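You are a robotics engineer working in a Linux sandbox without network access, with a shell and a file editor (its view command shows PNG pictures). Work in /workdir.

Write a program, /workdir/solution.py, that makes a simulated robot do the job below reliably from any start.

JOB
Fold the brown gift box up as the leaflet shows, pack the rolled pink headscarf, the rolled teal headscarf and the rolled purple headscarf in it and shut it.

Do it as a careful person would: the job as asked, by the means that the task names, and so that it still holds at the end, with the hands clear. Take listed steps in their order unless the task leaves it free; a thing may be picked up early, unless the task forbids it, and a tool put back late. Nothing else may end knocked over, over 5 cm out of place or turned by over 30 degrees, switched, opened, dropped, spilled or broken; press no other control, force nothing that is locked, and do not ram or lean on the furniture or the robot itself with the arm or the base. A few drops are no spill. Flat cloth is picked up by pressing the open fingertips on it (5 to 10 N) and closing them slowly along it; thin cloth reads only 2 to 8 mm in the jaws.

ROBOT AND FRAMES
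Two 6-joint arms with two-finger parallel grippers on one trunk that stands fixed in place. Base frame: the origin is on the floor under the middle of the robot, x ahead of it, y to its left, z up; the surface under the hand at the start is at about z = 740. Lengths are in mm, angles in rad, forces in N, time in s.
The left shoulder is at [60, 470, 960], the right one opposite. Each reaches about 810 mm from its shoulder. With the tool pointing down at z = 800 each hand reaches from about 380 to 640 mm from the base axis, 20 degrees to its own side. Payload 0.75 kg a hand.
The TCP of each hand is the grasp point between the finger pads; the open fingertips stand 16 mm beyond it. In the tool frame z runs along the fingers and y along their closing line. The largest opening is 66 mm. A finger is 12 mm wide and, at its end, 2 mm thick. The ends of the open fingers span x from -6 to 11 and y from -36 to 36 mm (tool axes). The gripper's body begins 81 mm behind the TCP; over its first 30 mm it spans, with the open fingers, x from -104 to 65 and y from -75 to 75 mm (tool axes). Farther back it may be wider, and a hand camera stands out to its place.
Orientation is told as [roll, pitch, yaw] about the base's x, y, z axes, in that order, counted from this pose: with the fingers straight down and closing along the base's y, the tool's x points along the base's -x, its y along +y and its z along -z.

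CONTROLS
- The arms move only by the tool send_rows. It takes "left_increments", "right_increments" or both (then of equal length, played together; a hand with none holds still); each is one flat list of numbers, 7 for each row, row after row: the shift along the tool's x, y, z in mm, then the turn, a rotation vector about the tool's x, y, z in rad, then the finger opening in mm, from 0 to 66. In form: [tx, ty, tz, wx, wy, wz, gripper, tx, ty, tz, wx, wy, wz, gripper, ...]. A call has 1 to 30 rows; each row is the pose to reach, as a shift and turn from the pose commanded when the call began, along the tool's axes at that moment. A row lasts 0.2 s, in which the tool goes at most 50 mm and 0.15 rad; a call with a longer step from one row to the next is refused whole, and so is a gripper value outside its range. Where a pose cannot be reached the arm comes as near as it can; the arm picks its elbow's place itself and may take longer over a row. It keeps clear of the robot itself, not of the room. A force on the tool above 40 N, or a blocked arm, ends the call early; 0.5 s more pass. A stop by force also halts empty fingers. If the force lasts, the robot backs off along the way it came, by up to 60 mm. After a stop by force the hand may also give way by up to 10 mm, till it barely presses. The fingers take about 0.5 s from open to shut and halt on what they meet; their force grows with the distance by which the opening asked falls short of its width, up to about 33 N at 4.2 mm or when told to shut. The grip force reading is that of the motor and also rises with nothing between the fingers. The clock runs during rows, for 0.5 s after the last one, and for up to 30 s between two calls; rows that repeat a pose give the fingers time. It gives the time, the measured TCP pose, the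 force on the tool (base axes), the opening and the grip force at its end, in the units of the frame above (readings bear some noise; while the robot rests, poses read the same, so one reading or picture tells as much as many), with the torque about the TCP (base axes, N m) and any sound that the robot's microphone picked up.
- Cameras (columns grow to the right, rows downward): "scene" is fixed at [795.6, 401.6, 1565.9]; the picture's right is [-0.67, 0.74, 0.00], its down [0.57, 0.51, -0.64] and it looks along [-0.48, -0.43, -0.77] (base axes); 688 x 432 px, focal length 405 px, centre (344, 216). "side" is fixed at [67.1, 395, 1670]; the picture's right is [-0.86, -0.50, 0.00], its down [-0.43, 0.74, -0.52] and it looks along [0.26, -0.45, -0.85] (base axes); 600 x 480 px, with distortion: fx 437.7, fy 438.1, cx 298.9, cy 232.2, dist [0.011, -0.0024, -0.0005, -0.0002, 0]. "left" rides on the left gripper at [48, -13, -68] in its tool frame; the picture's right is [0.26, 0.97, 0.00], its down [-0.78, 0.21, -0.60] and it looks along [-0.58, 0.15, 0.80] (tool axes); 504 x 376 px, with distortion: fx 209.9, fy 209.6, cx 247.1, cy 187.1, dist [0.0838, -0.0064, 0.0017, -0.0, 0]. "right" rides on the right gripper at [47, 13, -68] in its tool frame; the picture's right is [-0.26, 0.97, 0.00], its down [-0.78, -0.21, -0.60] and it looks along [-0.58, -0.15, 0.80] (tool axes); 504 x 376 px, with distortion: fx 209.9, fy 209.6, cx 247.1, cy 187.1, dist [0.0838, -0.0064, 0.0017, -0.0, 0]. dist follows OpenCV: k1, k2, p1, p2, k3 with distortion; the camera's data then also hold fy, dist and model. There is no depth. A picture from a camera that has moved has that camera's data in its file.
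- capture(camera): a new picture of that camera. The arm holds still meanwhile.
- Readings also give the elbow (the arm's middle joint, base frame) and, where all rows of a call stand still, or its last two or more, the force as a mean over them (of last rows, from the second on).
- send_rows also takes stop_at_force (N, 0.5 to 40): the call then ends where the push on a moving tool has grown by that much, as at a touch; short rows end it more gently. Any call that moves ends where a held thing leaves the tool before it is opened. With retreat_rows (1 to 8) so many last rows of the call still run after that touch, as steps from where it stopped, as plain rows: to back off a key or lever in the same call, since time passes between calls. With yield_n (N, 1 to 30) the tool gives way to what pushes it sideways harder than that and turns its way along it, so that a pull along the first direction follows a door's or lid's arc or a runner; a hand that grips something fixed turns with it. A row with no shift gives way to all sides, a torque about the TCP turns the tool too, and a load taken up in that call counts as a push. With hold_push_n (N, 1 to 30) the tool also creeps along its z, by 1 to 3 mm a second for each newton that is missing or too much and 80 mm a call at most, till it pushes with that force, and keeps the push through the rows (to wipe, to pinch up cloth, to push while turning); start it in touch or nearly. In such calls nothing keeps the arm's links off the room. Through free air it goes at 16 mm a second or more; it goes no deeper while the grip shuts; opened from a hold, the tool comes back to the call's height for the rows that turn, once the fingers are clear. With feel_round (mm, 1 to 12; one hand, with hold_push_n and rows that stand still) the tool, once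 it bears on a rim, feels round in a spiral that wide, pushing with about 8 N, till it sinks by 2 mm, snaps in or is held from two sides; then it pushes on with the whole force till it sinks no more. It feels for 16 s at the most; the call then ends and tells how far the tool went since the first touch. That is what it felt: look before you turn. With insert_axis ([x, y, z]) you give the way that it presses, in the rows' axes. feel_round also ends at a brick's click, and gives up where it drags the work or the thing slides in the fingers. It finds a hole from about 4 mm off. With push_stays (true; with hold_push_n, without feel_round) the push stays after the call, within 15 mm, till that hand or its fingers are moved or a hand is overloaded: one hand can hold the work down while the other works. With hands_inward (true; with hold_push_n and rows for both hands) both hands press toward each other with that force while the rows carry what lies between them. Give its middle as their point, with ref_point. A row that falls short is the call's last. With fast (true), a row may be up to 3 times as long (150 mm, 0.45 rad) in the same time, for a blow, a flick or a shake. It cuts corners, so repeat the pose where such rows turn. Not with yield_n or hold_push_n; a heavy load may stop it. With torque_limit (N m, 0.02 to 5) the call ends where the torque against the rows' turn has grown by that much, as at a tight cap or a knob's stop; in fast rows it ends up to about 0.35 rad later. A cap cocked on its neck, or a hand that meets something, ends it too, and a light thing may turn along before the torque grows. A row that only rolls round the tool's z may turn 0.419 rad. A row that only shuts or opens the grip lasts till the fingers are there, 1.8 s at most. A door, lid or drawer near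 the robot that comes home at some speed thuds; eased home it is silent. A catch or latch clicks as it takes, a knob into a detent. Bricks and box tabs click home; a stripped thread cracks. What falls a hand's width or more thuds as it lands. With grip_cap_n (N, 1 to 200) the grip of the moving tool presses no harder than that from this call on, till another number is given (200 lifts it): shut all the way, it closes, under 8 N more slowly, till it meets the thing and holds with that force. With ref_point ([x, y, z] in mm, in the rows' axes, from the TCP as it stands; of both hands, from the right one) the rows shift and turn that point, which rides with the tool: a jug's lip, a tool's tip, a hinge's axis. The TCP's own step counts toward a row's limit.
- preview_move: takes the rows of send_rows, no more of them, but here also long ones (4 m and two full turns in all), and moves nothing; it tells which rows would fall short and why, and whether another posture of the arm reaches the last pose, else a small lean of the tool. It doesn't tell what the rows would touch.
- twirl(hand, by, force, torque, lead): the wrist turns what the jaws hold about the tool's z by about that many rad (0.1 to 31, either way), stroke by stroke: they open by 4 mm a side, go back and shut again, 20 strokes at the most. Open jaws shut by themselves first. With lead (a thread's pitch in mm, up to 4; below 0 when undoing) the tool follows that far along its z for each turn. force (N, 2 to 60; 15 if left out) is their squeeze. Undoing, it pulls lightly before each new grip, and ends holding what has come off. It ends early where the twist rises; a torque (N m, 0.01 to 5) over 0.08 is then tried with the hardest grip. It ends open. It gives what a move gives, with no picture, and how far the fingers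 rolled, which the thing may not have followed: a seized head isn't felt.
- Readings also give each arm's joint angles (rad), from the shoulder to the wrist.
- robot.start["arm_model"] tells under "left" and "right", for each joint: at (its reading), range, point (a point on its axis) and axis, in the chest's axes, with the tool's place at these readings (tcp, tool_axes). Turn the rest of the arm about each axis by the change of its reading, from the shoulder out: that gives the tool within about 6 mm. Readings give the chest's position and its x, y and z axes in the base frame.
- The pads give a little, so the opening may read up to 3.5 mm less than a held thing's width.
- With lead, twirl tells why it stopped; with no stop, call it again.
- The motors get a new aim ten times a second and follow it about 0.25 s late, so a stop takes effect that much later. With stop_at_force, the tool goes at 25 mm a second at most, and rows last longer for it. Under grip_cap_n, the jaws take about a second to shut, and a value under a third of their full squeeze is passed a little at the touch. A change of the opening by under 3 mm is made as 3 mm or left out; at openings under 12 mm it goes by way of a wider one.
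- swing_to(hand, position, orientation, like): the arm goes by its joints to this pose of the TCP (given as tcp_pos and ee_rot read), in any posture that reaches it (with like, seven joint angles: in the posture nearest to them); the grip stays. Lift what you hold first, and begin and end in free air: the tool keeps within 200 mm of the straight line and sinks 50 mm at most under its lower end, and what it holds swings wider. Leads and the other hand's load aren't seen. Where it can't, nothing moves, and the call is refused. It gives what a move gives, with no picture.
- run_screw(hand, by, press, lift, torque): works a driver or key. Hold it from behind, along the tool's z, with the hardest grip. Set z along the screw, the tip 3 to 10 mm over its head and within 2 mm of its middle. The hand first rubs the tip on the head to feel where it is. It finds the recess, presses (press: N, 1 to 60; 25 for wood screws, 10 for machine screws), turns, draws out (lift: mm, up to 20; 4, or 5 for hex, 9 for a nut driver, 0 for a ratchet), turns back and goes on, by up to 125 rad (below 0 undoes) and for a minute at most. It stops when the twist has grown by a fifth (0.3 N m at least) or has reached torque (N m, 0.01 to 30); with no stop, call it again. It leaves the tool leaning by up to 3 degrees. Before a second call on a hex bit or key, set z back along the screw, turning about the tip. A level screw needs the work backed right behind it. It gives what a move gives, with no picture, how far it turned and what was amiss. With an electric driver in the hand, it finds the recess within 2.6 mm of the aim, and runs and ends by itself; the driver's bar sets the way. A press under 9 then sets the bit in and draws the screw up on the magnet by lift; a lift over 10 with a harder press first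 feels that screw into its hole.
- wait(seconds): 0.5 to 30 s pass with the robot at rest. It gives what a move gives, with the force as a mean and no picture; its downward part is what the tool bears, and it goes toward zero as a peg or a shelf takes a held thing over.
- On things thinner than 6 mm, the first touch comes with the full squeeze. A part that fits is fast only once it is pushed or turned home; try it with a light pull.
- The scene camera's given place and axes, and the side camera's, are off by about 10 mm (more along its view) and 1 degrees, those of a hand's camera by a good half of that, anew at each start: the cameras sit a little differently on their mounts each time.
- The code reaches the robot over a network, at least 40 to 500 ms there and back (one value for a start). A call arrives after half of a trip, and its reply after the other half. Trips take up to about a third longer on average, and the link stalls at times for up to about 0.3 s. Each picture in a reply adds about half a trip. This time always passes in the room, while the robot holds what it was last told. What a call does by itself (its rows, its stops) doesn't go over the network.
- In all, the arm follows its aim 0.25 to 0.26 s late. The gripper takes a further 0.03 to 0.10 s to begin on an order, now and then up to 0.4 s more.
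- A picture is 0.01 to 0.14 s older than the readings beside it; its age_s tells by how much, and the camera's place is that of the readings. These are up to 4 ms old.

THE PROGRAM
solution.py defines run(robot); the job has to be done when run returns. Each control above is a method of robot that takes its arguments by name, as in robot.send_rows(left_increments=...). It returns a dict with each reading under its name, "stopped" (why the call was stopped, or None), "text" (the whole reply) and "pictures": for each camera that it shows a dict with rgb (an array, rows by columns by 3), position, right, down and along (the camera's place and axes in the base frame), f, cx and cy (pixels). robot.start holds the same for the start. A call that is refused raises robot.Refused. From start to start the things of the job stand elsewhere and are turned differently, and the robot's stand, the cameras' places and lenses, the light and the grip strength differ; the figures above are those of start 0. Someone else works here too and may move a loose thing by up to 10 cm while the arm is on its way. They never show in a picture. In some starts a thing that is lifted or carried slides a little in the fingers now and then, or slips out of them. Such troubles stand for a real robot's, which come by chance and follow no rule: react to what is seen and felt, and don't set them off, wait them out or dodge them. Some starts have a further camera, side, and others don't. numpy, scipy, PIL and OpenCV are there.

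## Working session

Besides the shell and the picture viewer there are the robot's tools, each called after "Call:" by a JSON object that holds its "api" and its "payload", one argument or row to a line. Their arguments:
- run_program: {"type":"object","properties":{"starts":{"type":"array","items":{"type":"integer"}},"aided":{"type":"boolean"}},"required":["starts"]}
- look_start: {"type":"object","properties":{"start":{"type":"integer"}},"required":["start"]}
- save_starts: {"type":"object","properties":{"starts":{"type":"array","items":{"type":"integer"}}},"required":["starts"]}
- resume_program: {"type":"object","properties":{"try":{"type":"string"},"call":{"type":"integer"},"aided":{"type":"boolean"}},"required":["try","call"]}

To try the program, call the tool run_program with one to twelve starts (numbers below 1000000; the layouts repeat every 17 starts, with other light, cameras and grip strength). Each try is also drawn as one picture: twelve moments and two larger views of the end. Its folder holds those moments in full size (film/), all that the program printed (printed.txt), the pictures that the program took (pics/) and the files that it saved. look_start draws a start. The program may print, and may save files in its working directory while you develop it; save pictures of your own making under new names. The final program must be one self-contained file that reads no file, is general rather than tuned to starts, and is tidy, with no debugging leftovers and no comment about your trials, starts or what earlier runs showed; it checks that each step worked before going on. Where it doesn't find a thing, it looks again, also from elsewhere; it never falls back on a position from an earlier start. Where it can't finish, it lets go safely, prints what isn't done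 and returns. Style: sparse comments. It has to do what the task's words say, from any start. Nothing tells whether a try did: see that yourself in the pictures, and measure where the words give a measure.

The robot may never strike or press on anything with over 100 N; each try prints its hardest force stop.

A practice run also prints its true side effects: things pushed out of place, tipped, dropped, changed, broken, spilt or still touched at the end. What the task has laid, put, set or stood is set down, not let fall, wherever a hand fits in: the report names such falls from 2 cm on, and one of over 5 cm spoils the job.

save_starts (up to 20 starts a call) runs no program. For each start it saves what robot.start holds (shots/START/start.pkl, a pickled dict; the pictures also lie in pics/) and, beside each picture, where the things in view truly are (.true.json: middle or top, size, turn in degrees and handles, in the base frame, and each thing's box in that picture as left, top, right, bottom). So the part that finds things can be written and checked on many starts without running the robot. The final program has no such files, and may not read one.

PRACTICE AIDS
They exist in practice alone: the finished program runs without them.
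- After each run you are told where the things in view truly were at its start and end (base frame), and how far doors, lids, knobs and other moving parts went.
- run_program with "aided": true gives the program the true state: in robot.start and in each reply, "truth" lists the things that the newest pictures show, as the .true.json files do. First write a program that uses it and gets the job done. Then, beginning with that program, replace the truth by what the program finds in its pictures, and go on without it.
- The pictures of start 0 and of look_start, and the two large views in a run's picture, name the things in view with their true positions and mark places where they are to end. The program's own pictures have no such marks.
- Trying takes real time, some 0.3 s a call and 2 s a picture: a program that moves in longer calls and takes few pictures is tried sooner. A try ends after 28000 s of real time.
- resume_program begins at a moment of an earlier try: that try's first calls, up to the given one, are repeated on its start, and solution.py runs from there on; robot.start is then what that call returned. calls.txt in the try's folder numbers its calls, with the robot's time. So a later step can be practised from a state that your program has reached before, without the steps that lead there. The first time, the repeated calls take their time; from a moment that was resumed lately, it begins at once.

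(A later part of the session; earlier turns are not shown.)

```bash
cd /workdir && cat src/55_look.py src/48_fit.py
```

```text
# ---------------------------------------------------------------- looking

def look_pose(hand, point, sight, side, distance, pitch=0.3):
    """The tool pose that shows a point just above the fingers, with the camera on the given side of them."""
    R = aim(sight, side) @ rot_y(pitch)
    return point - unit(sight) * distance - R @ hand.eye, R


def slanted(way, tilt):
    """Downward, but tilted towards a compass way."""
    return rot_z(way)[:, 0] * np.sin(tilt) - UP * np.cos(tilt)


LOCKED = {"front": 89.5, "top": 81, "inner": 98, "side+": 89.3, "side-": 89.3, "front ear+": 89.6, "front ear-": 89.6}


class Looker(Mover):
    def __init__(self, robot):
        super().__init__(robot)
        self.fixed = [name for name in robot.start["pictures"] if name not in ("left", "right")]
        self.greys, self.stands, self.table, self.seen, self.locked = {}, {}, None, {}, False

    def on_table(self, points):
        return sample(self.table.astype(np.uint8), (points - PLAN[0, 0])[:, 1::-1] / CELL, 0).all()

    def picture(self, camera):
        hand = camera if isinstance(camera, Hand) else None
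        name = hand.name if hand else camera
        view = View(self.robot.capture(camera=name)["pictures"][name], hand, self.greys.get(name))
        view.p, view.R = self.stands.get(name, (view.p, view.R))
        return view

    def look(self, hand, choices, clearance=20):
        """A picture from the first of some poses that is safe to reach, or None."""
        things, other = self.things(), self.other(hand)
        for pose in choices:
            q = hand.solve(*pose)
            if q is None or ease(q) < 3:
                continue
            shape = Shape(hand, q, 66)
            if min(room_gap(shape, self.leaflet), shape.gap(things)) < clearance:
                continue
            if shape.gap_to_arm(self.shape(other)) < clearance + 15:
                if other.holding is not None:
                    continue
                self.park(other)
            self.go(hand, pose, 66)
            self.play({hand: [(q, 66)] * 2})
            return self.picture(hand)

    def fixed_views(self):
        return [self.picture(name) for name in self.fixed]

    def overview(self, hand):
        """Pictures of this hand's half of the table, from high up."""
        views = []
        for x, y, z, ahead, inward in ((300, 150, 1000, 0.15, 0.15), (330, 330, 1010, 0.5, 0.1), (290, 370, 990, 0, 0)):
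            R = aim((ahead, -inward * hand.side, -1), (-1, 0, 0))
            views.append(self.look(hand, [(vec(x, y * hand.side, z), R)]))
        return [v for v in views if v]

    def gauge_views(self, hand):
        """Pictures of the flat blank with the wrist in many postures."""
        views = []
        for y, yaw, tilt, height in ((60, -1.7, 0.1, 230), (0, -0.6, 0.3, 210), (40, 0.4, -0.1, 250), (-30, 1.4, 0.35, 200), (60, 2.2, 0.1, 230)):
            side = rot_z(hand.side * (yaw - 1)) @ vec(-1, 0, 0)
            sight = unit(-UP + side * (tilt - 0.3) + vec(0, -0.25 * hand.side, 0))
            point = self.box.at(0, 50 + hand.side * y, 0)
            tries = sorted(product((0, 30, 60), (0, -30, 30, -60, 60), (0, 50, 100)), key=np.linalg.norm)
            views.append(self.look(hand, [look_pose(hand, point + (dx, dy * hand.side, 0), sight, side, (height + dz) / -sight[2])
                                          for dz, dx, dy in tries], 40))
        return [v for v in views if v]

    def survey(self):
        """Finds the things on the table, and how the arms' readings are off."""
        self.park(*sorted(self.hands, key=lambda h: -h.pose()[0][1] * h.side))
        fixed, views = self.fixed_views(), []
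        for hand in self.hands:
            own = self.overview(hand)
            if not hand.mount:
                fit_eye(hand, own)
            self.greys[hand.name] = np.median([v.grey.real for v in own]) + 1j * np.median([v.grey.imag for v in own])
            views += own
        self.box, self.leaflet = find_blank(views + fixed), find_leaflet(views + fixed)
        if not self.box:
            raise Failed("the blank is not in sight")
        for hand in self.hands:
            views += self.gauge_views(hand)
            self.park(hand)
        for view in views:
            line_up(view, self.box)
        for _ in range(2):
            self.box, good, misfit = calibrate(self.hands, views, self.box)
        self.debug(f"calib {misfit}")
        if min(sum(v.hand is h for v in good) for h in self.hands) < 5 or len(good) < 0.8 * len(misfit):
            raise Failed("the hand cameras don't agree on the blank")
        for name, view in zip(self.fixed, self.fixed_views()):
            line_up(view, self.box)
            self.stands[name] = view.p, view.R
        self.leaflet = find_leaflet(views)
        self.scarves = {name: find_scarf(views, name) for name in HUES}
        self.table = find_table(views, self.things()[:-1])
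        self.views = views + fixed

    def box_views(self, name):
        """Pictures of a panel from both ends of the box, by the hands that are free."""
        point, views = 0.75 * self.box.points([name]).mean(0) + 0.25 * self.box.at(0, 0, 0), []
        free = [h for h in self.hands if h.holding is None]
        for hand, turned in zip(free * 2, (0, 0 if len(free) > 1 else 1, 1)):
            choices = []
            for tilt, distance, swing in sorted(product((35, 22, 48, 10), (270, 320, 230), (0, -25, 25)), key=lambda c: abs(c[0] - 35) + abs(c[1] - 270) / 4 + abs(c[2])):
                way = self.box.yaw + hand.side * rad((-20 if turned else -90) + swing)
                choices.append(look_pose(hand, point, slanted(way, rad(tilt)), -rot_z(way)[:, 0], distance, 0.36))
            views.append(self.look(hand, choices))
        return [v for v in views if v]

    def known(self):
        return LOCKED if self.locked else {}

    def locate(self, name):
        """Finds the box anew; where it isn't about as expected, both hands stand off and search for it."""
        names = [] if name == "base" else family("back" if name == "lid" else name)
        names += ["front ear+", "front ear-"] * (name in ("top", "front"))
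        guesses = [self.box, self.box.copy(**self.seen)]
        for attempt in range(3):
            views, known = self.box_views(name), self.known()
            if name == "front" and self.clicks > 1:
                known = {n: a for n, a in LOCKED.items() if n != "front"}
            box, share = find_box(views, guesses, names, known)
            if share < 0.55:
                box, share = find_box(views, [box], names, known)
            self.located(name, views, box, share)
            if share > 0.5 - 0.05 * attempt:
                self.box, self.seen = box, box.angles
                self.locked = self.clicks > 1 and box.angles["front"] > 78
                return self.spot_scarves(views)
            if any(hand.holding is not None for hand in self.hands):
                raise Failed("the box isn't as it should be")
            self.park(*self.hands)
            sights = [Sight(v) for v in self.fixed_views() + self.overview(self.left) + self.overview(self.right)]
            self.box = max((find_place(sights, guess, 64) for guess in guesses), key=lambda b: sum(s.score(b) for s in sights))
            guesses = [self.box, self.box.copy(**self.seen)]
            if attempt:
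                names, self.clicks = list(PANELS)[1:], 2 * self.locked
        raise Failed("the box is not in sight")

    def peek(self, *names):
        """Some creases as both hands see them from where they are."""
        views = [self.picture(hand) for hand in self.hands]
        box, share = find_box(views, [self.box], names, self.known())
        self.located("peek", views, box, share)
        self.box = box

    def located(self, name, views, box, share):
        pass

    def spot_scarves(self, views):
        for name, known in self.scarves.items():
            seen = find_scarf(views, name)
            if seen and (not known or np.linalg.norm(seen.middle - known.middle) > 20):
                self.scarves[name] = seen

    def confirm(self, hand):
        """Makes sure, just before a hand touches the box, that it hasn't been moved."""
        self.play({hand: [(hand.goal, hand.grip)]})
        sight = Sight(self.picture(hand))
        box = find_place([sight], self.box, 32)
        gain = (sight.score(box) - sight.score(self.box)) / np.abs(sight.votes).sum()
        self.confirmed(sight.view, box, gain)
        if gain > 0.035:
            raise Failed("the box has moved")

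    def confirmed(self, view, box, gain):
        pass


# ---------------------------------------------------------------- the half-folded box in pictures

def edge_points(outline, step=6):
    """Points all round a panel, and the way its edge runs at each."""
    corners = np.array([(x, y, CARD / 2) for x, y in outline])
    sides = [(a, b, int(np.linalg.norm(b - a) / step) + 1) for a, b in zip(corners, np.roll(corners, -1, 0))]
    return np.array([(a + (b - a) * (i + 0.5) / n, unit(b - a)) for a, b, n in sides for i in range(n)])


def fences(outline):
    """A panel as seven half-planes."""
    corners = np.array(outline)
    normals = unit(np.roll(corners, -1, 0) - corners)[:, ::-1] * (1, -1)
    normals *= np.sign(((corners - corners.mean(0)) * normals).sum(1))[:, None]
    return np.resize(np.c_[normals, (normals * corners).sum(1)], (7, 3))


PANEL_EDGES = [edge_points(panel[3]) for panel in PANELS.values()]
EDGE_POINTS, EDGE_WAYS = np.vstack(PANEL_EDGES).transpose(1, 0, 2)
EDGE_OWNERS = np.repeat(np.arange(len(PANELS)), [len(e) for e in PANEL_EDGES])
EDGE_SPANS = [np.flatnonzero(EDGE_OWNERS == i) for i in range(len(PANELS))]
FENCES = np.array([fences(panel[3]) for panel in PANELS.values()])


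def stacked(box):
    return [np.array(part) for part in zip(*box.frames().values())]


def placed(F, t, owners, points):
    return np.einsum("nij,nj->ni", F[owners], points) + t[owners]


def first_hit(F, t, eye, points):
    """How far from the eye the ray through each point first meets card."""
    start, rays = np.einsum("pji,pj->pi", F, eye - t)[:, None], unit(points - eye) @ F
    depth = (CARD / 2 - start[..., 2]) / (rays[..., 2] + 1e-9)
    where = start[..., :2] + depth[..., None] * rays[..., :2]
    inside = (where @ FENCES[..., :2].transpose(0, 2, 1) < FENCES[:, None, :, 2] + 0.5).all(2)
    return np.where(inside & (depth > 0), depth, np.inf).min(0)


class Sight:
    """One picture of the box, to compare guesses of its place and folds with."""

    def __init__(self, view):
        self.view, self.shade = view, np.log(view.light + 10)
        card = view.card()
        self.card = np.clip(view.tint.real / CARD_TINT.real, 0, 1)
        known = (view.hidden == 0) & ((card > 0) | (np.abs(view.tint) < 0.15))
        self.votes = cv2.resize(((2 * card - 1) * known).astype(np.float32), None, fx=0.25, fy=0.25, interpolation=cv2.INTER_AREA)

    def cover(self, points):
        """How much more card than table a guess covers, given its edge points."""
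        uv = np.round(self.view.project(points) - 1.5).clip(-3e4, 3e4).astype(np.int32)
        ahead = (points - self.view.p) @ self.view.R[:, 2] > 6
        mask = np.zeros(self.votes.shape, np.uint8)
        for own in EDGE_SPANS:
            if ahead[own].sum() > 2:
                cv2.fillPoly(mask, [uv[own][ahead[own]]], 1, shift=2)
        return float((self.votes * mask).sum())

    def edges(self, F, t, chosen, reach):
        """The edges in sight: panel, place on it, normal in the picture, and where and how plainly each is seen."""
        view, owners = self.view, EDGE_OWNERS[chosen]
        P, way = placed(F, t, owners, EDGE_POINTS[chosen]), placed(F, 0 * t, owners, EDGE_WAYS[chosen])
        across, own = unit(np.cross(P - view.p, way)), np.linalg.norm(P - view.p, axis=1)
        here, a, b = first_hit(F, t, view.p, np.vstack([P, P + 2.5 * across, P - 2.5 * across])).reshape(3, -1)
        across[a < b] *= -1
        P = P + across * CARD / 2 * np.abs((across * F[owners, :, 2]).sum(1, keepdims=True))
        uv = view.project(P)
        run = view.project(P + way) - uv
        n = unit(run)[:, ::-1] * (1, -1)
        n *= np.sign(((view.project(P + across) - uv) * n).sum(1))[:, None]
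        ok = (here > own - 4) & (np.maximum(a, b) > own + 8) & view.clear(uv + 2 * n) & view.clear(uv - 2 * n)
        owners, P, uv, n, free = owners[ok], P[ok], uv[ok], n[ok], np.isinf(np.maximum(a, b))[ok]
        steps = np.arange(-reach - 0.5, reach + 0.6, 0.5)
        line = uv[:, None] + steps[:, None] * n[:, None]
        drop = lambda image, by: sample(image, line - by * n[:, None]) - sample(image, line + by * n[:, None])
        strength = np.where(free[:, None], drop(self.card, 1.5) / 0.6, np.abs(drop(self.shade, 1)) / 0.2)
        off, height = peak(strength * view.clear(line), steps)
        local = np.einsum("nji,nj->ni", F[owners], P - t[owners])
        weight = np.clip(np.linalg.norm(run[ok], axis=1), 0, 1) * np.where(free, 1, 0.6)
        return owners, local, n, uv + off[:, None] * n, np.clip(height, 0, 1), weight

    def score(self, box, names=()):
        F, t = stacked(box)
        score = self.cover(placed(F, t, EDGE_OWNERS, EDGE_POINTS))
        if names:
            *_, height, weight = self.edges(F, t, np.isin(EDGE_OWNERS, [list(PANELS).index(n) for n in names]), 1)
            score += 4 * weight @ (height - 0.4)
        return score


def find_place(sights, box, span):
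    """The place within span of a guess in which the box covers most card."""
    F, t = stacked(Box(0, 0, 0, box.angles))
    points, place = placed(F, t, EDGE_OWNERS, EDGE_POINTS), vec(box.x, box.y, box.yaw)
    score = lambda p: sum(s.cover(points @ rot_z(p[2]).T + (p[0], p[1], 0)) for s in sights)
    steps = np.array(list(product((0, -1, 1), repeat=3))) / (1, 1, 160)
    while span > 1:
        best = max(place + span * steps, key=score)
        span, place = span / (2 if (best == place).all() else 1), best
    return Box(*place, box.angles)


def find_fold(sights, box, name, expected):
    """Tries one crease at all its angles."""
    names = family(name)
    length = np.abs((np.vstack([PANEL_POINTS[n] for n in names])[:, :2] - PANELS[name][1]) @ PANELS[name][2]).max()

    def score(angle):
        guess = box.copy(**{name: angle})
        sunk = TABLE - 4 - guess.points(names)[:, 2].min()
        return sum(s.score(guess, names) for s in sights) - 0.15 * abs(angle - expected) - 20 * max(sunk, 0)

    least = -60 if "ear" in name else -12 if name == "lid" else 0
    step = np.degrees(3 / min(length, 70))
    return box.copy(**{name: max([box.angles[name], *np.arange(least, 93 if name in ("back", "front") else 112, step)], key=score)})


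def find_bend(sights, box, name, child):
    """Tries a wall and the panel beyond it at all their angles together."""
    guesses = [box.copy(**{name: a, child: b}) for a in range(0, 91, 9) for b in range(-9, 100, 9)]
    return max([box] + guesses, key=lambda guess: sum(s.score(guess) for s in sights))


def trim_box(sights, box, frozen, reaches=(5, 3, 2)):
    """Fits place and folds to the edges; each camera may be turned a little."""
    names = [n for n in list(PANELS)[1:] if n not in frozen]
    spread = np.r_[8, 8, 0.08, [0.3 if abs(box.angles[n]) < 2 else 4 for n in names], [0.003] * 3 * len(sights)]
    moved = lambda x: Box(box.x + x[0], box.y + x[1], box.yaw + x[2], box.angles | {n: box.angles[n] + a for n, a in zip(names, x[3:])})
    x = np.zeros(len(spread))
    for reach in reaches:
        seen = [s.edges(*stacked(moved(x)), slice(None), reach) for s in sights]
        weight = np.concatenate([0.3 * weight * (height > 0.45) for *_, height, weight in seen])

        def error(x):
            F, t = stacked(moved(x))
            return np.concatenate([((s.view.project(placed(F, t, owners, local), R=turn(r) @ s.view.R) - uv) * n).sum(1)
                                   for s, (owners, local, n, uv, *_), r in zip(sights, seen, x[3 + len(names):].reshape(-1, 3))])

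        off = error(x)
        J, change = np.stack([(error(x + e) - off) * 100 for e in np.diag(spread / 100)], 1), np.zeros(len(x))
        for _ in range(8):
            w = weight / (1 + ((off + J @ change) / (reach / 3)) ** 2)
            change = -np.linalg.solve((J.T * w) @ J + np.eye(len(x)), (J.T * w) @ off + x / spread)
        x = x + change * spread
    return moved(x), w.sum() / max(sum(0.3 * s[-1].sum() for s in seen), 10)


def find_box(views, guesses, names, known):
    """The box as the pictures show it, and the share of its edges that they bear out."""
    sights, found = [Sight(v) for v in views], []
    for guess, folds_first in product(guesses, (False, True)):
        box = guess.copy(**known)
        if not folds_first:
            box = trim_box(sights, find_place(sights, box, 8), known)[0]
        for pair in (("back", "lid"), ("front", "top")):
            if folds_first and pair[0] in names and pair[1] not in known:
                box = find_bend(sights, box, *pair)
        for name in names:
            tucked = PANELS[name][0] == "lid" and box.angles["back"] + box.angles["lid"] > 172
            if name not in known and not tucked:
                box = find_fold(sights, box, name, guess.angles[name])
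        box, share = trim_box(sights, find_place(sights, box, 8) if folds_first else box, known)
        found.append((sum(s.score(box, PANELS) for s in sights), box, share))
    return max(found, key=lambda f: f[0])[1:]
```

```bash
cd /workdir && cat src/60_fold.py src/80_pack.py
```

```text
# ---------------------------------------------------------------- folding

SHOVE = 13.0


class Crease:
    """A crease whose inner panel lies on the table, seen in section: u outward from it, z up from the table."""

    def __init__(self, box, name):
        _, point, out, outline = PANELS[name]
        outline = PANELS[{"top": "inner", "back": "lid"}.get(name, name)][3]
        self.out, self.along = box.way(*out, 0), box.way(out[1], -out[0], 0)
        reach = (np.array(outline) - point) @ out
        self.width = reach.max()
        rim = np.array(outline)[reach > self.width - 0.1] @ (out[1], -out[0])
        self.middle = box.at(*point, 0) + self.along * (rim.max() + rim.min()) / 2
        self.half = (rim.max() - rim.min()) / 2

    def at(self, u, z, spot):
        return self.middle + self.out * u + UP * z + self.along * spot

    def on_panel(self, angle, r, off=0.0):
        """A point r from the crease and off behind the panel's outer face."""
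        c, s = np.cos(rad(angle)), np.sin(rad(angle))
        return r * c + (CARD / 2 + off) * s, CARD / 2 + r * s - (CARD / 2 + off) * c

    def axes(self, roll, lean, flip):
        """Jaws across the crease; the wrist lies outward by roll and along the crease by lean."""
        back = np.cos(rad(lean)) * (np.cos(rad(roll)) * UP + np.sin(rad(roll)) * self.out) + np.sin(rad(lean)) * self.along
        across = np.cos(rad(roll)) * self.out - np.sin(rad(roll)) * UP
        return aim(-back, cross(across * flip, -back))


def sprung(angle):
    """Where a crease comes to rest after it was bent so far."""
    return 0.56 * angle - 2


class Folder(Looker):
    def expect(self, holder, **angles):
        shift, holder.anchor = holder.drift(), holder.tip()
        self.box = Box(self.box.x + shift[0], self.box.y + shift[1], self.box.yaw, self.box.angles | angles)

    def standing(self, but=(), box=None):
        """Points on the scarves and on the card that is off the table."""
        points = (box or self.box).points([n for n in PANELS if n not in but])
        return np.vstack([points[points[:, 2] > TABLE + 9]] + [s.points() for s in self.scarves.values() if s])

    def poke(self, hand, name, top, spot, lean, flip, width):
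        """The outer finger's pad slides along the table into a flat panel's edge and takes it up by friction."""
        crease = Crease(self.box, name)
        R = crease.axes(np.degrees(4.5 / width), lean, flip)
        pose = lambda u, z: touch_pose(crease.at(u, z, spot), R, flip, width)
        force = lambda u, z: crease.out * u + UP * z
        rim, angles = crease.width, np.linspace(0, top, 9)
        self.go(hand, pose(rim + 7, 25), width)
        self.slide(hand, pose(rim + 6, 4), step=8)
        self.settle(hand, within=1.5)
        self.follow(hand, [pose(rim + u, 0.3) for u in (6, 6, 6, 3, 0, 0, 0, 0)],
                    push=[force(u, z) for u, z in ((0, -2), (0, -4), (0, -4), (-2, -4), (-4, -4), (-7, -4), (1 - SHOVE, -3), (-SHOVE, -3))])
        self.follow(hand, [pose(*crease.on_panel(a, rim, -0.5)) for a in angles],
                    push=[force(*rot_z(rad(a))[:2, :2] @ (-SHOVE, 1 + min(a, 15) * 16 / rim)) for a in angles])
        self.debug("poked", hand, crease)
        self.unload(hand)
        u, z = crease.on_panel(top, rim)
        self.follow(hand, [pose(u + 6, z + 8)] * 2 + [pose(rim + 10, z + 8)], push=np.zeros(3))

    @staticmethod
    def sweep_poses(crease, spot, lean, flip, width, roll, end, rest, top, count):
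        """The outer finger comes down beside the raised edge, takes it up and goes on round the crease."""
        edge = lambda angle: vec(*crease.on_panel(angle, crease.width))
        under = np.clip(edge(rest)[1] - 4.5, 2, 10)
        face = under * vec(np.tan(rad(roll + 5)), 1)
        tips = [(edge(rest) - face + (11, 30), 0), (edge(rest) - face + (9, 0), 0)]
        for angle in np.linspace(rest, top, count):
            t = np.clip((angle - 40) / 45, 0, 1)
            tip = (1 - t) * (edge(angle) - face - (4, 0)) + t * vec(*crease.on_panel(angle, crease.width - 10))
            tips.append((tip, np.clip((angle - 50) / 70, 0, 1)))
        widths = [width + t * (28 - width) for _, t in tips]
        return [touch_pose(crease.at(*tip, spot), crease.axes(roll + t * (end - roll), lean, flip), flip, w)
                for (tip, t), w in zip(tips, widths)], widths

    def rest(self, name):
        return self.box.angles[name] + self.box.angles.get({"top": "inner", "back": "lid"}.get(name), 0)

    def plan_sweep(self, name, top):
        crease, options = Crease(self.box, name), []
        for hand, flip, lean, spot, (width, roll), end in product(
                self.hands, (1, -1), (0, 15, -15, 28, -28, 38, -38), (0, 0.6, -0.6), ((40, 20), (66, 20), (66, 12), (66, 6)), (12, 40)):
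            how = spot * min(crease.half, 50), lean, flip, width, roll, end
            poses, widths = self.sweep_poses(crease, *how, self.rest(name), top, 4)
            poses = [touch_pose(crease.at(crease.width, 0, how[0]), crease.axes(5, lean, flip), flip, width)] + poses
            options.append(Move(hand, poses, [width] + widths, abs(lean) / 6 + 2 * abs(spot) - roll / 6, how))
        works = self.rate(options, self.standing(family(name)))
        swept = np.vstack([self.standing(box=self.box.copy(**{name: a})) for a in (90, min(top, 160))])
        if name == "top":
            spots = [(abs(x) / 15 + (y + 102) / 4, (x, y)) for x in (-20, -10, 0, 10, 20) for y in (-95, -102)]
        elif PANELS[name][0] == "base":
            spots = [(abs(y) / 25, (x, y)) for x in (-25, 25) for y in (-45, -20, 20, 45)]
        else:
            spots = [((200 - y) / 25 if name == "flap" else abs(y - 190) / 25, (x, y)) for x in (-45, 0, 45) for y in (150, 180, 220)]
        holds = self.holds(spots, swept, width=14 if name == "top" else 36)
        shove = -SHOVE * crease.out
        return self.pair([m.lean_on(shove, 0) for m in works], [m.lean_on(-shove * BRACE - 24 * UP, -1) for m in holds])

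    def sweep(self, name, top):
        score, work, hold = self.plan_sweep(name, top)
        hand = work.hand
        self.hold(hold, 24)
        self.debug(f"sweep {name} {hand.name} {np.round(work.how)} {score:.0f}", hold.hand)
        if self.rest(name) < 8.5:
            self.poke(hand, name, 40, *work.how[:4])
            self.expect(hold.hand, **{name: 18})
            self.locate(name)
            if self.rest(name) < 8.5:
                raise Failed(f"the {name} stayed flat")
        crease = Crease(self.box, name)
        poses, widths = self.sweep_poses(crease, *work.how, self.rest(name), top, int(top / 9))
        self.go(hand, poses[0], widths[0])
        self.slide(hand, poses[1], step=8)
        self.settle(hand, within=1.5)
        self.follow(hand, between(poses[1], poses[2], 5))
        self.drive(hand, poses[3:], widths[3:], chunk=3, limit=26)
        self.debug("top", hand, crease)
        self.unload(hand)
        back = poses[:1:-1]
        self.follow(hand, back[:len(back) * 2 // 3])
        self.expect(hold.hand, **{name: sprung(top)})
        self.lift(hand, 45)
        self.lift(hold.hand, 25)

    def forks(self, name, spots, avoid):
        """Holds with the jaws astride a wall and the inner tip on the base: leaning out, then leaning in."""
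        crease, options = Crease(self.box, name), []
        top = crease.on_panel(self.box.angles[name], crease.width)[0] - CARD / 2
        for hand, flip, lean, (cost, spot) in product(self.hands, (1, -1), (12, -12, 22, -22, 32, -32, 42, -42), spots):
            poses = [touch_pose(crease.at(u, z, spot - np.tan(rad(lean)) * (CARD - z) * 0.5), crease.axes(roll, lean, flip))
                     for u, z, roll in ((top, 80, 3), (top, 38, 3), (0, CARD, -4), (0, CARD, 3))]
            options.append(Move(hand, poses, [44, 44, 5, 5], cost + abs(lean) / 12))
        return self.rate(options, avoid)

    def fork(self, move, name):
        hand, crease = move.hand, Crease(self.box, name)
        self.make_room(move)
        self.go(hand, move.poses[0], 44)
        self.confirm(hand)
        down = between(*move.poses[:2], 12) + between(move.poses[1], raised(move.poses[3], 6), 6)
        self.follow(hand, down, np.interp(np.arange(len(down)), [0, len(down) - 5, len(down) - 1], [44, 44, 16]))
        self.follow(hand, [raised(move.poses[3], 5)] * 3 + [raised(move.poses[3], 1)], 5)
        hand.holding = self.press(hand, -UP * 20)
        hand.anchor = hand.tip() - crease.out * ((hand.tip() - crease.middle) @ crease.out)
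        self.expect(hand)

    def unfork(self, move):
        hand = move.hand
        self.unload(hand)
        self.follow(hand, [hand.pose(), raised(hand.pose(), 6)], push=np.zeros(3))
        self.follow(hand, [raised(hand.pose(), 2)] * 2 + between(hand.pose(), move.poses[1], 8)[1:] + move.poses[:1], 44)

    def ear_poses(self, name, R, angles):
        side, (_, y), (_, out), outline = PANELS[name]
        touches = []
        for angle in angles:
            box = self.box.copy(**{name: angle, side: 87})
            F, t = box.frames()[name]
            touches.append(backed(touch_pose(F @ vec(np.sign(outline[0][0]) * 126, y + out * 34, 0) + t, R), box, name))
        return zip(*touches)

    def plan_ear(self, name, top):
        options, side, first = [], PANELS[name][0], self.box.angles[name] - 22
        for hand, lean, way, yaw in product(self.hands, (0, 15, 28, 42), (-45, -20, 0, 20, 45), range(0, 360, 90)):
            if lean or not way:
                back = rot_z(hand.side * rad(90 - way))[:, 0]
                R = aim(-UP * np.cos(rad(lean)) - back * np.sin(rad(lean)), rot_z(rad(yaw) + self.box.yaw)[:, 0])
                poses, depths = self.ear_poses(name, R, np.linspace(first, top, 4))
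                options.append(Move(hand, [raised(poses[0], 30), *poses], 0, max(depths) / 4 + lean / 20, R))
        avoid = self.standing([side, name])
        works = self.rate(options, avoid)
        away = np.sign(Crease(self.box, side).along @ self.box.way(0, -PANELS[name][1][1], 0))
        return self.pair(works, self.forks(side, [(0, 5 * away), (2, 20 * away), (2, -10 * away)], avoid))

    def ear(self, name, top):
        score, work, hold = self.plan_ear(name, top)
        self.fork(hold, PANELS[name][0])
        hand, (poses, _) = work.hand, self.ear_poses(name, work.how, np.linspace(self.box.angles[name] - 22, top, 17))
        self.debug(f"ear {name} {hand.name} {score:.0f}", hold.hand)
        self.go(hand, raised(poses[0], 30), 0)
        self.slide(hand, poses[0], step=10)
        self.settle(hand, within=2)
        self.follow(hand, poses[:4])
        if self.drive(hand, poses[4:10], chunk=3, limit=14):
            hold.hand.goal = hold.hand.solve(*hold.poses[2], 10)
            self.drive(hand, poses[10:], chunk=3, limit=14)
        self.debug(f"top {work.how[:, 2]} {work.cost:.1f}", hand)
        reached = np.argmin([np.linalg.norm(p - hand.pose()[0]) for p, _ in poses])
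        self.unload(hand)
        self.follow(hand, poses[reached::-1][:10])
        self.expect(hold.hand, **{name: sprung(top * (reached - 2) / 14) - 4})
        self.lift(hand, 40)
        self.unfork(hold)

    def raise_poses(self, spot, lean, flip, count):
        """The outer finger slides in under the front wall and stands it up."""
        crease, rest = Crease(self.box, "front"), self.box.angles["front"]
        start = vec(*crease.on_panel(rest, 38, 4))
        start[1] = max(start[1], 4)
        tips = [start + (50, 42), start + (12, 0), start] + [crease.on_panel(a, 37) for a in np.linspace(rest + 5, 89, count)]
        return [touch_pose(crease.at(*tip, spot), crease.axes(48, lean, flip), flip, 66) for tip in tips]

    def roll_poses(self, spot, lean, flip, angles):
        """With the outer finger on the front wall, the inner one takes the inner wall over and down."""
        crease, poses, widths = Crease(self.box, "front"), [], []
        for rolled in angles:
            F, t = self.box.copy(front=89, top=min(rolled, 90), inner=max(rolled - 90, 0)).frames()["inner"]
            point = F @ vec(0, -126.3 - 33, 0) + t - crease.middle
            tip = vec(point @ crease.out, point[2])
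            u, z = crease.on_panel(89, 36) - tip
            roll = np.clip(np.degrees(np.arctan2(-z, u)), -8, 50)
            widths.append(u / np.cos(rad(roll)) + 0.06 * (roll < -7) * (50 - tip[1]))
            poses.append(touch_pose(crease.at(*tip, spot), crease.axes(roll, lean, flip), -flip, widths[-1]))
        return poses, widths

    def pry(self, hand, spot, lean, flip):
        """The outer fingertip wedges the front wall up at the creased wall top."""
        crease = Crease(self.box, "front")
        pose = lambda u, z: touch_pose(crease.at(u, z, spot), crease.axes(45, lean, flip), flip, 66)
        force = lambda u, z: crease.out * u + UP * z
        self.go(hand, pose(98, 46), 66)
        self.slide(hand, pose(56, 5), step=10)
        self.settle(hand, within=1.5)
        self.follow(hand, [pose(u, 1.5) for u in (56, 56, 53, 50, 50, 50)], push=[force(u, -2) for u in (0, 0, -2, -5, -9, -10)])
        angles = np.linspace(0, 45, 9)
        arc = [pose(*crease.on_panel(a, 50, -1.5)) for a in angles]
        self.follow(hand, arc, push=[force(*rot_z(rad(a))[:2, :2] @ (-10, min(7, a / 2))) for a in angles])
        self.debug("pried", hand, crease)
        self.unload(hand)
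        self.follow(hand, [arc[5], pose(52, 20), pose(60, 20)], push=np.zeros(3))

    def plan_roll(self):
        options = []
        for flip, lean, spot in product((1, -1), (0, 12, -12), (0, 20, -20)):
            poses, widths = self.roll_poses(spot, lean, flip, (60, 100, 140, 180))
            poses = self.raise_poses(spot, lean, flip, 2) + poses + [self.lock_pose(spot, lean, flip, -26, 5, -14, 35)]
            options.append(Move(self.right, poses, [66] * 5 + widths + [35], abs(lean) / 6 + abs(spot) / 10, (spot, lean, flip)))
        standing = self.standing(family("front"))
        holds = self.holds([((45 - y) / 15, (0, y)) for y in (25, 45)], standing, [self.left])
        return self.pair(self.rate(options, standing), holds)

    def roll(self):
        """Stands the front wall up, and rolls the inner wall over the ears until its tabs click."""
        score, work, hold = self.plan_roll()
        hand = work.hand
        self.hold(hold, 26)
        if self.box.angles["front"] < 78:
            self.clicks = 0
        if self.box.angles["front"] < 15:
            self.pry(hand, *work.how)
            self.expect(hold.hand, front=27)
            self.locate("front")
            if self.box.angles["front"] < 15:
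                raise Failed("the front wall stayed flat")
        poses = self.raise_poses(*work.how, 9)
        self.go(hand, poses[0], 66)
        self.slide(hand, poses[1], step=8)
        self.settle(hand, within=1.5)
        self.slide(hand, poses[2], step=5)
        self.debug(f"roll {np.round(work.how)} {score:.0f}", hand)
        self.drive(hand, poses[3:])
        self.drive(hand, *self.roll_poses(*work.how, range(48, 91, 6)))
        # Easing off lets the ears spring out from under the inner wall.
        angles = 80, 70, 60, 70, 78, 86, 92, 98, 105, 112, 120, 128, 136, 143, 150
        for _ in range(3):
            if self.drive(hand, *self.roll_poses(*work.how, angles), limit=27):
                break
            hand.load = np.zeros(6)
            self.debug("jam", hand)
        else:
            raise Failed("the inner wall jammed")
        self.debug("rolled", hand, Crease(self.box, "front"))
        self.lock(hand, *work.how)
        self.expect(hold.hand, **LOCKED)
        self.lift(hand, 70)
        self.lift(hold.hand, 25)

    def lock_pose(self, spot, lean, flip, u, z, roll, width):
        crease = Crease(self.box, "front")
        return touch_pose(crease.at(u, z, spot), crease.axes(roll, lean, flip), -flip, width)

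    def lock(self, hand, spot, lean, flip):
        """Squeezes the inner wall against the front wall and presses its tabs into the slots."""
        crease, drift = Crease(self.box, "front"), self.other(hand).drift()
        pose = lambda *how: self.lock_pose(spot, lean, flip, *how)
        moved = lambda *how: [(p + drift, R) for p, R in [pose(*how)] * 4]
        for u, z, roll, width, grip in ((-23, 17, -10, 28, 27), (-25, 11, -12, 32, 30), (-26, 5, -14, 35, 32)):
            self.drive(hand, [pose(u, z, roll, width)] * 2, grip)
        hand.load = np.zeros(6)
        self.follow(hand, moved(-22, 5, -14, 31), 0, push=np.zeros(3), slack=30)
        self.debug("squeezed", hand, crease)
        for roll, down in ((-8, 0), (-8, 12), (-14, 18), (-14, 22), (-10, 0), (-17, 22)):
            if self.clicks < 2:
                self.follow(hand, moved(-8, 5, roll, 10), push=-UP * down, slack=30)
                self.debug(f"down {down} {self.clicks}", hand, crease)
        self.unload(hand)
        self.follow(hand, [hand.pose()] * 3, 40, push=np.zeros(3))


# ---------------------------------------------------------------- the scarves

SLOTS = -51.0, 51.0, 0.0


def grasp_pose(scarf, lean, roll, flip, floor=0.0):
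    """Jaws across a roll; the wrist lies along it by lean and across it by roll."""
    across, along, _ = rot_z(scarf.yaw).T
    lean, roll = rad(lean), rad(roll)
    back = np.cos(lean) * (np.cos(roll) * UP + np.sin(roll) * across) + np.sin(lean) * along
    R = aim(-back, cross((np.cos(roll) * across - np.sin(roll) * UP) * flip, -back))
    tips = 3.5 + 5 * abs(np.sin(lean)) + 31 * abs(np.sin(roll))
    return scarf.middle + UP * floor + R @ (-TIP_X, 0, (Scarf.HEIGHT / 2 - tips) / back[2] - TIP_Z), R


def hover(pose):
    """Over a grasp, where the hand camera has the whole roll in view."""
    return pose[0] + 105 * UP + 20 * pose[1][:, 0] - 35 * pose[1][:, 2] * (1, 1, 0), pose[1]


class Packer(Closer):
    def in_box(self, scarf):
        """A roll's points in the box's own frame."""
        return (scarf.points() - self.box.at(0, 0, 0)) @ self.box.R

    def floor(self, scarf):
        return CARD * (np.linalg.norm(self.box.points() - scarf.middle, axis=1).min() < 16)

    def packed(self, name):
        if not self.scarves.get(name):
            return False
        x, y, _ = self.in_box(self.scarves[name]).T
        return np.abs(x).max() < 85 and -56 < y.min() and y.max() < 70

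    def seek(self, name):
        """Looks for a roll: over the box and both halves of the table, then with the fixed cameras."""
        self.scarves[name] = None
        for _ in range(2):
            for views in (lambda: self.overview(self.right), lambda: self.overview(self.left), self.top_views, self.fixed_views):
                if scarf := find_scarf(views(), name):
                    self.scarves[name] = scarf
                    return
        raise Failed(f"the {name} headscarf is not in sight")

    def top_views(self):
        point = self.box.at(0, 5, 15)
        for hand in (self.right, self.left):
            way = self.box.yaw - hand.side * np.pi / 2
            choices = [look_pose(hand, point, slanted(way, rad(tilt)), -rot_z(way)[:, 0], distance)
                       for tilt in (8, 16, 26) for distance in (260, 300)]
            if view := self.look(hand, choices):
                return [view]
        return []

    def plan_carry(self, name, targets):
        """The best grasp that takes a roll to one of the targets (cost, roll as it is to lie)."""
        scarf, options = self.scarves[name], []
        others = [s.points() for n, s in self.scarves.items() if s and n != name]
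        avoid = np.vstack([p[p[:, 2] > TABLE + 9] for p in [self.box.points()] + others])
        floor = self.floor(scarf)
        for hand, *how in product(self.hands, (0, 12, -12, 24, -24, 36, -36), (0, 7, -7, 14, -14), (1, -1)):
            take = grasp_pose(scarf, *how, floor)
            options.append(Move(hand, [hover(take), take], 56, abs(how[0]) / 8 + abs(how[1]) / 2.5, how))
        best = -99, None, None
        for take in self.rate(options, avoid)[:40]:
            if worth(take.room) - take.cost < best[0]:
                break
            puts = []
            for (cost, target), half in product(targets, (0, np.pi)):
                put = grasp_pose(Scarf(target.x, target.y, target.yaw + half), *take.how, self.floor(target) + 1)
                puts.append(Move(take.hand, [raised(put, 80), put], 44, cost, target))
            for put in self.rate(puts, avoid, card=lambda gap: 12 + gap)[:1]:
                if (score := worth(min(take.room, put.room)) - take.cost - put.cost) > best[0]:
                    best = score, take, put
        if not best[1]:
            raise Failed(f"no grasp for the {name} headscarf")
        return best

    def carry(self, name, targets):
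        for _ in range(5):
            if not self.scarves.get(name):
                self.seek(name)
            known, (_, take, put) = self.scarves[name], self.plan_carry(name, targets)
            hand = take.hand
            self.make_room(take)
            self.go(hand, take.poses[0], 66)
            self.play({hand: [(hand.goal, 66)] * 2})
            seen = self.scarves[name] = find_scarf([self.picture(hand)], name)
            if seen and np.linalg.norm(seen.middle - known.middle) < 12 and abs(wrap(seen.yaw - known.yaw, np.pi)) < 0.2:
                break
        else:
            raise Failed(f"the {name} headscarf keeps moving")
        seen.yaw = known.yaw + wrap(seen.yaw - known.yaw, np.pi)
        pose = grasp_pose(seen, *take.how, self.floor(seen))
        self.slide(hand, raised(pose, 32), 58 if self.floor(seen) else 64, step=15)
        self.settle(hand, within=2)
        self.slide(hand, pose, step=6)
        self.follow(hand, [pose] * 6, 0, grip_cap_n=14)
        self.debug(f"grasp {name} {hand.name} {take.how}", hand)
        self.scarves[name], hand.laden = None, True
        self.slide(hand, raised(pose, 8), step=4)
        self.still_held(hand)
        self.slide(hand, raised(pose, 40), step=10)
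        self.still_held(hand)
        self.make_room(put)
        self.go(hand, put.poses[0])
        self.settle(hand, within=2)
        self.still_held(hand)
        self.debug("carried", hand)
        self.slide(hand, raised(put.poses[1], 30), step=12)
        self.settle(hand, within=2)
        self.slide(hand, put.poses[1], step=5)
        self.debug("put", hand)
        self.follow(hand, put.poses[1:] * 3, 46.5, grip_cap_n=200)
        self.scarves[name], hand.laden = put.how, False
        self.slide(hand, put.poses[0], step=10)
        self.scarves[name] = find_scarf([v for v in [self.look(hand, [hover(put.poses[1])], 8)] if v], name)

    def still_held(self, hand):
        if hand.width < 18:
            self.play({hand: [(hand.goal, 66)] * 2}, grip_cap_n=200)
            hand.laden = False
            raise Failed("the headscarf is not in the fingers")

    def set_aside(self, name, taken):
        """Lays a roll on the nearest bare piece of table that is well clear of the given points."""
        scarf, spots = self.scarves[name], []
        taken = np.vstack([taken, self.box.points()] + [s.points() for n, s in self.scarves.items() if s and n != name])
        near = cKDTree(taken[:, :2])
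        for x, y, yaw in product(range(300, 541, 30), range(-520, 521, 20), (0, np.pi / 2)):
            spot = Scarf(x, y, yaw)
            points = spot.points()
            if (near.query(points[:, :2])[0].min() > 45 and self.leaflet_gap(points) > 70
                    and self.on_table(spot.at(Scarf.SKIN * (2, 1.4, 0)))):
                spots.append((np.linalg.norm(spot.middle - scarf.middle) / 40 + abs(x - 390) / 60, spot))
        self.carry(name, sorted(spots, key=lambda s: s[0])[:12])

    def pack(self, name):
        others = [self.in_box(s)[:, 0].mean() for n, s in self.scarves.items() if n != name and self.packed(n)]
        free = [x for x in SLOTS if all(abs(x - other) > 27 for other in others)] or [0.0]
        targets = [(6 * (x == 0), Scarf(*self.box.at(x, 4, 0)[:2], self.box.yaw)) for x in free]
        if not self.scarves.get(name):
            self.seek(name)
        try:
            self.plan_carry(name, targets)
        except Failed:
            self.set_aside(name, self.scarves[name].points())
        self.carry(name, targets)
        self.look_inside()

    def look_inside(self):
        views = self.top_views()
        for name, known in self.scarves.items():
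            seen = find_scarf(views, name)
            if seen or known and np.linalg.norm(self.in_box(known).mean(0)) < 90:
                self.scarves[name] = seen
```

```bash
cd /workdir && cat dev/dbg.py dev/exp.py go.sh build.sh dev/rep.py dev/sub.py; ls runs | tail -20
```

```text
import pickle
np.set_printoptions(precision=1, suppress=True, linewidth=170)
NAMES = {'left side': 'side-', 'right side': 'side+', 'left front ear': 'front ear-', 'right front ear': 'front ear+', 'left back ear': 'back ear-',
         'right back ear': 'back ear+', 'front wall': 'front', 'wall top': 'top', 'inner wall': 'inner', 'back wall': 'back', 'lid': 'lid', 'lid flap': 'flap',
         'left lid wing': 'wing-', 'right lid wing': 'wing+', '': 'base'}
def true_things(r):
    return {NAMES.get(t['name'].replace('brown gift box', '').strip(), t['name']): t for t in r.get('truth', [])}
def truth(rig, cams=('scene',), tag='', only=None):
    T = {}
    for c in cams:
        T |= true_things(rig.robot.capture(camera=c))
    b = T.get('base', {})
    print('  T', tag, b.get('centre'), b.get('yaw'), b.get('tilt'), {k: t['now'] for k, t in T.items() if abs(t.get('now', 0)) > .4 and (not only or k in only)})
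    return T
def _trouble(self, reply):
    print('  TROUBLE', self.robot.n, [l[:150] for l in reply['text'].split('\n') if not l.startswith(('left_', 'right_', 'time', 'chest', 'truth')) and 'joints allow' not in l])
Rig.trouble = _trouble
def jmove(rig, h, q, g=None, **kw):
    n = int(np.ceil(max(abs(q - h.goal).max() / .1, 2)))
    return rig.play({h: [(h.goal + (q - h.goal) * (k + 1) / n, h.grip if g is None else g) for k in range(n)]}, **kw)
def lpath(h, p, R, g=None, v=30):
    p0, R0 = h.pose(h.goal); r = turn_of(R0.T @ R)
    n = int(np.ceil(max(np.linalg.norm(p - p0) / v, np.linalg.norm(r) / (v / 300), 1)))
    P = [(h.solve(p0 + (p - p0) * (k + 1) / n, R0 @ turn(r * (k + 1) / n)), h.grip if g is None else g) for k in range(n)]
    assert all(q is not None for q, _ in P), 'unreachable'
    return P
def truth_box(job, T):
    ang = job.box.angles | getattr(job, 'true', {}) | {k: t['now'] for k, t in T.items() if 'now' in t}
    def err(x):
        b = Box(*x, ang); e = []
        if 'base' in T: e += [b.x - T['base']['centre'][0], b.y - T['base']['centre'][1], np.degrees(b.yaw) - T['base']['yaw']]
        for k in T:
            if k in ('side+', 'side-', 'front', 'back'): e += list(b.at(*PANELS[k][1], 0)[:2] - T[k]['pivot'][:2])
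        return e + [(x[0] - job.box.x) * 1e-3, (x[1] - job.box.y) * 1e-3, x[2] - job.box.yaw]
    return Box(*(least_squares(err, [job.box.x, job.box.y, job.box.yaw]).x + job.gauge), ang)
def dev_located(job, name, views, got, share):
    n = job.robot.n; prior = job.box; s = ''
    if job.T:
        box = truth_box(job, job.T); job.true = box.angles
        s = f' err {vec(got.x - box.x, got.y - box.y, 57.3 * (got.yaw - box.yaw))} ' + str({k: (round(got.angles[k]), round(a)) for k, a in box.angles.items() if abs(a - got.angles[k]) > 5} or '')
        job.__dict__.setdefault('last', {}).update(box.angles)
    else: box = got
    pickle.dump((name, dump_views(views), vars(prior), vars(box), job.T, {k: s and vars(s) for k, s in job.scarves.items()}), open(f'loc{n:04}.pkl', 'wb'))
    off = {k: round(a) for k, a in got.angles.items() if abs(a - job.seen.get(k, 0)) > 4 or k == name != 'base' or name == 'peek' and k in ('back', 'lid', 'flap')}
    print(f' L{n} {name} {len(views)}v {share:.2f}', vec(got.x - prior.x, got.y - prior.y, 57.3 * (got.yaw - prior.yaw)), off, s)
def dev_confirmed(job, view, box, gain):
    if gain > .02: print(f'  confirm {job.robot.n} {gain:.2f}', vec(box.x - job.box.x, box.y - job.box.y, 57.3 * (box.yaw - job.box.yaw)))
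    pickle.dump((dump_views([view]), vars(job.box)), open(f'con{job.robot.n:04}.pkl', 'wb'))
_box_views = Looker.box_views
def _fresh_views(job, name): job.T = {}; return _box_views(job, name)
Looker.box_views, Looker.located, Looker.confirmed = _fresh_views, dev_located, dev_confirmed
_picture = Looker.picture
def _truth_picture(job, camera):
    hand = camera if isinstance(camera, Hand) else None
    name = hand.name if hand else camera
    r = job.robot.capture(camera=name); job.__dict__.setdefault('T', {}).update(true_things(r))
    return View(r["pictures"][name], hand, job.greys.get(name))
Looker.picture = _truth_picture
def _debug(job, tag, hand=None, crease=None, cams=None):
    s = tag
    if hand:
        p, R = hand.pose()
        if crease:
            tips = [touch_pose(p * 0, R, f, hand.width)[0] for f in (1, -1)]
            s += ' tips ' + str(np.array(sorted([((p - t - crease.middle) @ crease.out, (p - t)[2] - TABLE) for t in tips])).ravel())
        s += f' w{hand.width:.1f}/{hand.grip:.0f} g{hand.squeeze:.0f} F{hand.force}'
        o = job.other(hand)
        if o.holding is not None: s += f' d{o.drift()[:2]} H{o.force}'
    T = {}
    for c in cams or ((hand.name,) if hand else ('scene',)): T |= true_things(job.robot.capture(camera=c))
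    b = T.get('base', {}); last = job.__dict__.setdefault('last', {})
    now = {k: t['now'] for k, t in T.items() if 'now' in t and abs(t['now'] - last.get(k, 0)) > .9}; last.update(now)
    print(f'  {job.robot.n}', s, b.get('centre', [''])[:2], b.get('yaw'), b.get('tilt') or '', now)
Mover.debug = _debug
_rate = Mover.rate


class Counted:
    def __init__(s, robot, n): s.__dict__.update(r=robot, n=n, start=robot.start, Refused=robot.Refused)
    def __getattr__(s, name):
        def call(**k): s.n += 1; return getattr(s.r, name)(**k)
        return call
def _pack(o):
    if isinstance(o, dict): return {k: _pack(v) for k, v in o.items()}
    if isinstance(o, (list, tuple)): return type(o)(_pack(v) for v in o)
    if type(o).__name__ in globals() and hasattr(o, '__dict__'): return {'__class__': type(o).__name__, 'd': _pack(o.__dict__)}
    return o
def _unpack(o):
    if isinstance(o, dict) and '__class__' in o:
        x = object.__new__(globals()[o['__class__']]); x.__dict__.update(_unpack(o['d'])); return x
    if isinstance(o, dict): return {k: _unpack(v) for k, v in o.items()}
    if isinstance(o, (list, tuple)): return type(o)(_unpack(v) for v in o)
    return o
def mark(job, name):
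    job.robot.wait(seconds=.5)
    d = {k: v for k, v in job.__dict__.items() if k not in ('robot', 'left', 'right', 'views', 'T')}
    if not DRY: pickle.dump((job.robot.n, _pack(d)), open(name + '.pkl', 'wb'))
    print('MARK', name, job.robot.n)
DRY = False
def begin(robot, name=None, cls=None):
    job = (cls or Folder)(Counted(robot, 0))
    if name:
        job.robot.n, d = pickle.load(open('/workdir/runs/' + name, 'rb')); job.__dict__.update(_unpack(d)); job.left, job.right = job.hands; [h.read(robot.start) for h in job.hands if not DRY]; [setattr(h, 'squeeze', 0) for h in job.hands]
    return job

_note = Rig.note
def _lognote(self, reply):
    _note(self, reply)
    if not DRY:
        with open('log.txt', 'a') as f:
            f.write(f"{getattr(self.robot, 'n', 0)} t{reply['time']:.0f} " + ' | '.join(f"{h.name[0]} tip{h.tip()} m{self.miss(h):.1f} o{np.linalg.norm(h.nominal(h.aimed)[0] - h.nominal(h.q)[0]):.0f} F{h.force} w{h.width:.1f} g{h.squeeze:.0f} q5={h.q[4]:.2f}" for h in self.hands) + f" {reply['stopped'] or ''}\n")
    return reply
Rig.note = _lognote

def dump_views(views): return [dict(rgb=v.rgb, focal=v.focal, centre=v.centre, dist=v.dist, p=v.p, R=v.R, grey=v.grey, hand=v.hand and v.hand.name, q=getattr(v, 'q', None), width=getattr(v, 'width', None)) for v in views]
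def dev_survey(job):
    job.insist('survey', job.survey); T = true_things(job.robot.start); b = T['base']
    job.gauge = vec(job.box.x - b['centre'][0], job.box.y - b['centre'][1], job.box.yaw - rad(b['yaw']))
    o = f'gauge {job.gauge * (1, 1, 57.3)}'
    for n, c in job.scarves.items():
        t = T.get(f'rolled {n} headscarf')
        o += f' {n[:2]} ' + (str(np.r_[c.middle[:2] - job.gauge[:2] - t['centre'][:2], wrap(np.degrees(c.yaw) - t['yaw'], 180)]) if c and t else str(c))
    l = job.leaflet
    print(o, l and f'leaf {l.foot[:2]} {np.degrees(np.arctan2(l.R[1, 0], l.R[0, 0])):.0f}')
    pickle.dump((dump_views(job.views), T, vars(job.box)), open('survey.pkl', 'wb'))
RESUME, STOP = '049_start1/s2.pkl', 99
def run(robot):
    job = begin(robot, RESUME, Job)
    if not RESUME: dev_survey(job); job.next = 0; mark(job, 's0')
    for i, step in enumerate(job.steps()):
        if job.next <= i < STOP:
            try: job.work(step)
            except Failed as e: print('GIVE UP', step.title, e); return
            job.next = i + 1; mark(job, f's{i + 1}')
    job.park(*job.hands)
#!/bin/bash
# go.sh [RESUME|None] [STOP]
cd /workdir; r=None; [ "$1" != None ] && r="'$1'"
sed -i "1s|.*|RESUME, STOP = $r, ${2:-99}|" dev/exp.py; ./build.sh dev/dbg.py dev/exp.py
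#!/bin/bash
cd /workdir; cat src/*.py "$@" > solution.py; python3 -m py_compile solution.py
import sys,re,glob
# compact report: rep.py RUNGLOB
for d in sorted(glob.glob(f'/workdir/runs/{sys.argv[1]}')):
    print('==',d.split('/')[-1]); line=''
    for l in open(d+'/printed.txt'):
        l=l.rstrip()
        m=re.match(r' L(\d+) (.+?) (\d)v ([\d.]+) \[(.*?)\] (\{.*?\}) *(?:err \[(.*?)\] *(.*))?',l)
        if m:
            n,name,_,sh,mv,ang,err,bad=m.groups(); mv=[float(x) for x in mv.split()]; err=[float(x) for x in (err or '0').split()]
            a=eval(ang); s=f' {n}:'+(name if name in('base','peek') else '')+','.join(f'{k.replace("front ear","fe").replace("back ear","be")}{v}' if k[-1] not in '+-' else f'{k.replace("front ear","fe").replace("back ear","be")}={v}' for k,v in a.items() if name=='peek' and k in ('back','lid','flap') or k==name or name=='lid' and k=='back')
            if max(abs(mv[0]),abs(mv[1]),2*abs(mv[2]))>6: s+=f'(mv {mv[0]:.0f},{mv[1]:.0f},{mv[2]:.0f})'
            if float(sh)<.55: s+=f'(sh {sh})'
            if max(map(abs,err))>3: s+=f'(ERR {err})'
            if bad: s+=bad.replace("'",'').replace(' ','')
            line+=s
        elif l.startswith('MARK'): line+=' |'+l.split()[1]
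        elif l.startswith('  TROUBLE'):
            if 'left the tool' in l: line+=' ~'+l.split()[1]
            else: line+='\n  '+re.sub(r"'stops so far: \d+', |; the commanded.*",'',l)[2:150]+'\n'
        elif l.startswith('  confirm'): line+=' '+l.strip()
        elif re.match(r'  \d+ (jam|dragged)',l): line+=' '+('jam' if 'jam' in l else '>')
        elif not l.startswith('  '): line+='\n  '+l[:140]+'\n'
    print(re.sub(r'\n+','\n',line).strip())
def sub(f,a,b,n=1):
    f='/workdir/'+f; s=open(f).read(); assert s.count(a)>=1,(f,a); open(f,'w').write(s.replace(a,b) if n==0 else s.replace(a,b,n))
def cut(f,a,b,new):
    f='/workdir/'+f; s=open(f).read(); i=s.index(a); j=s.index(b,i) if b else len(s); open(f,'w').write(s[:i]+new+s[j:])
034_start4
035_start4
036_start4
037_start4
038_start4
039_start4
040_start4
041_start4
042_start4
044_start13
044_start14
044_start3
045_start13
045_start4
046_start4
047_start4
048_start0
048_start1
049_start1
050_start1
```

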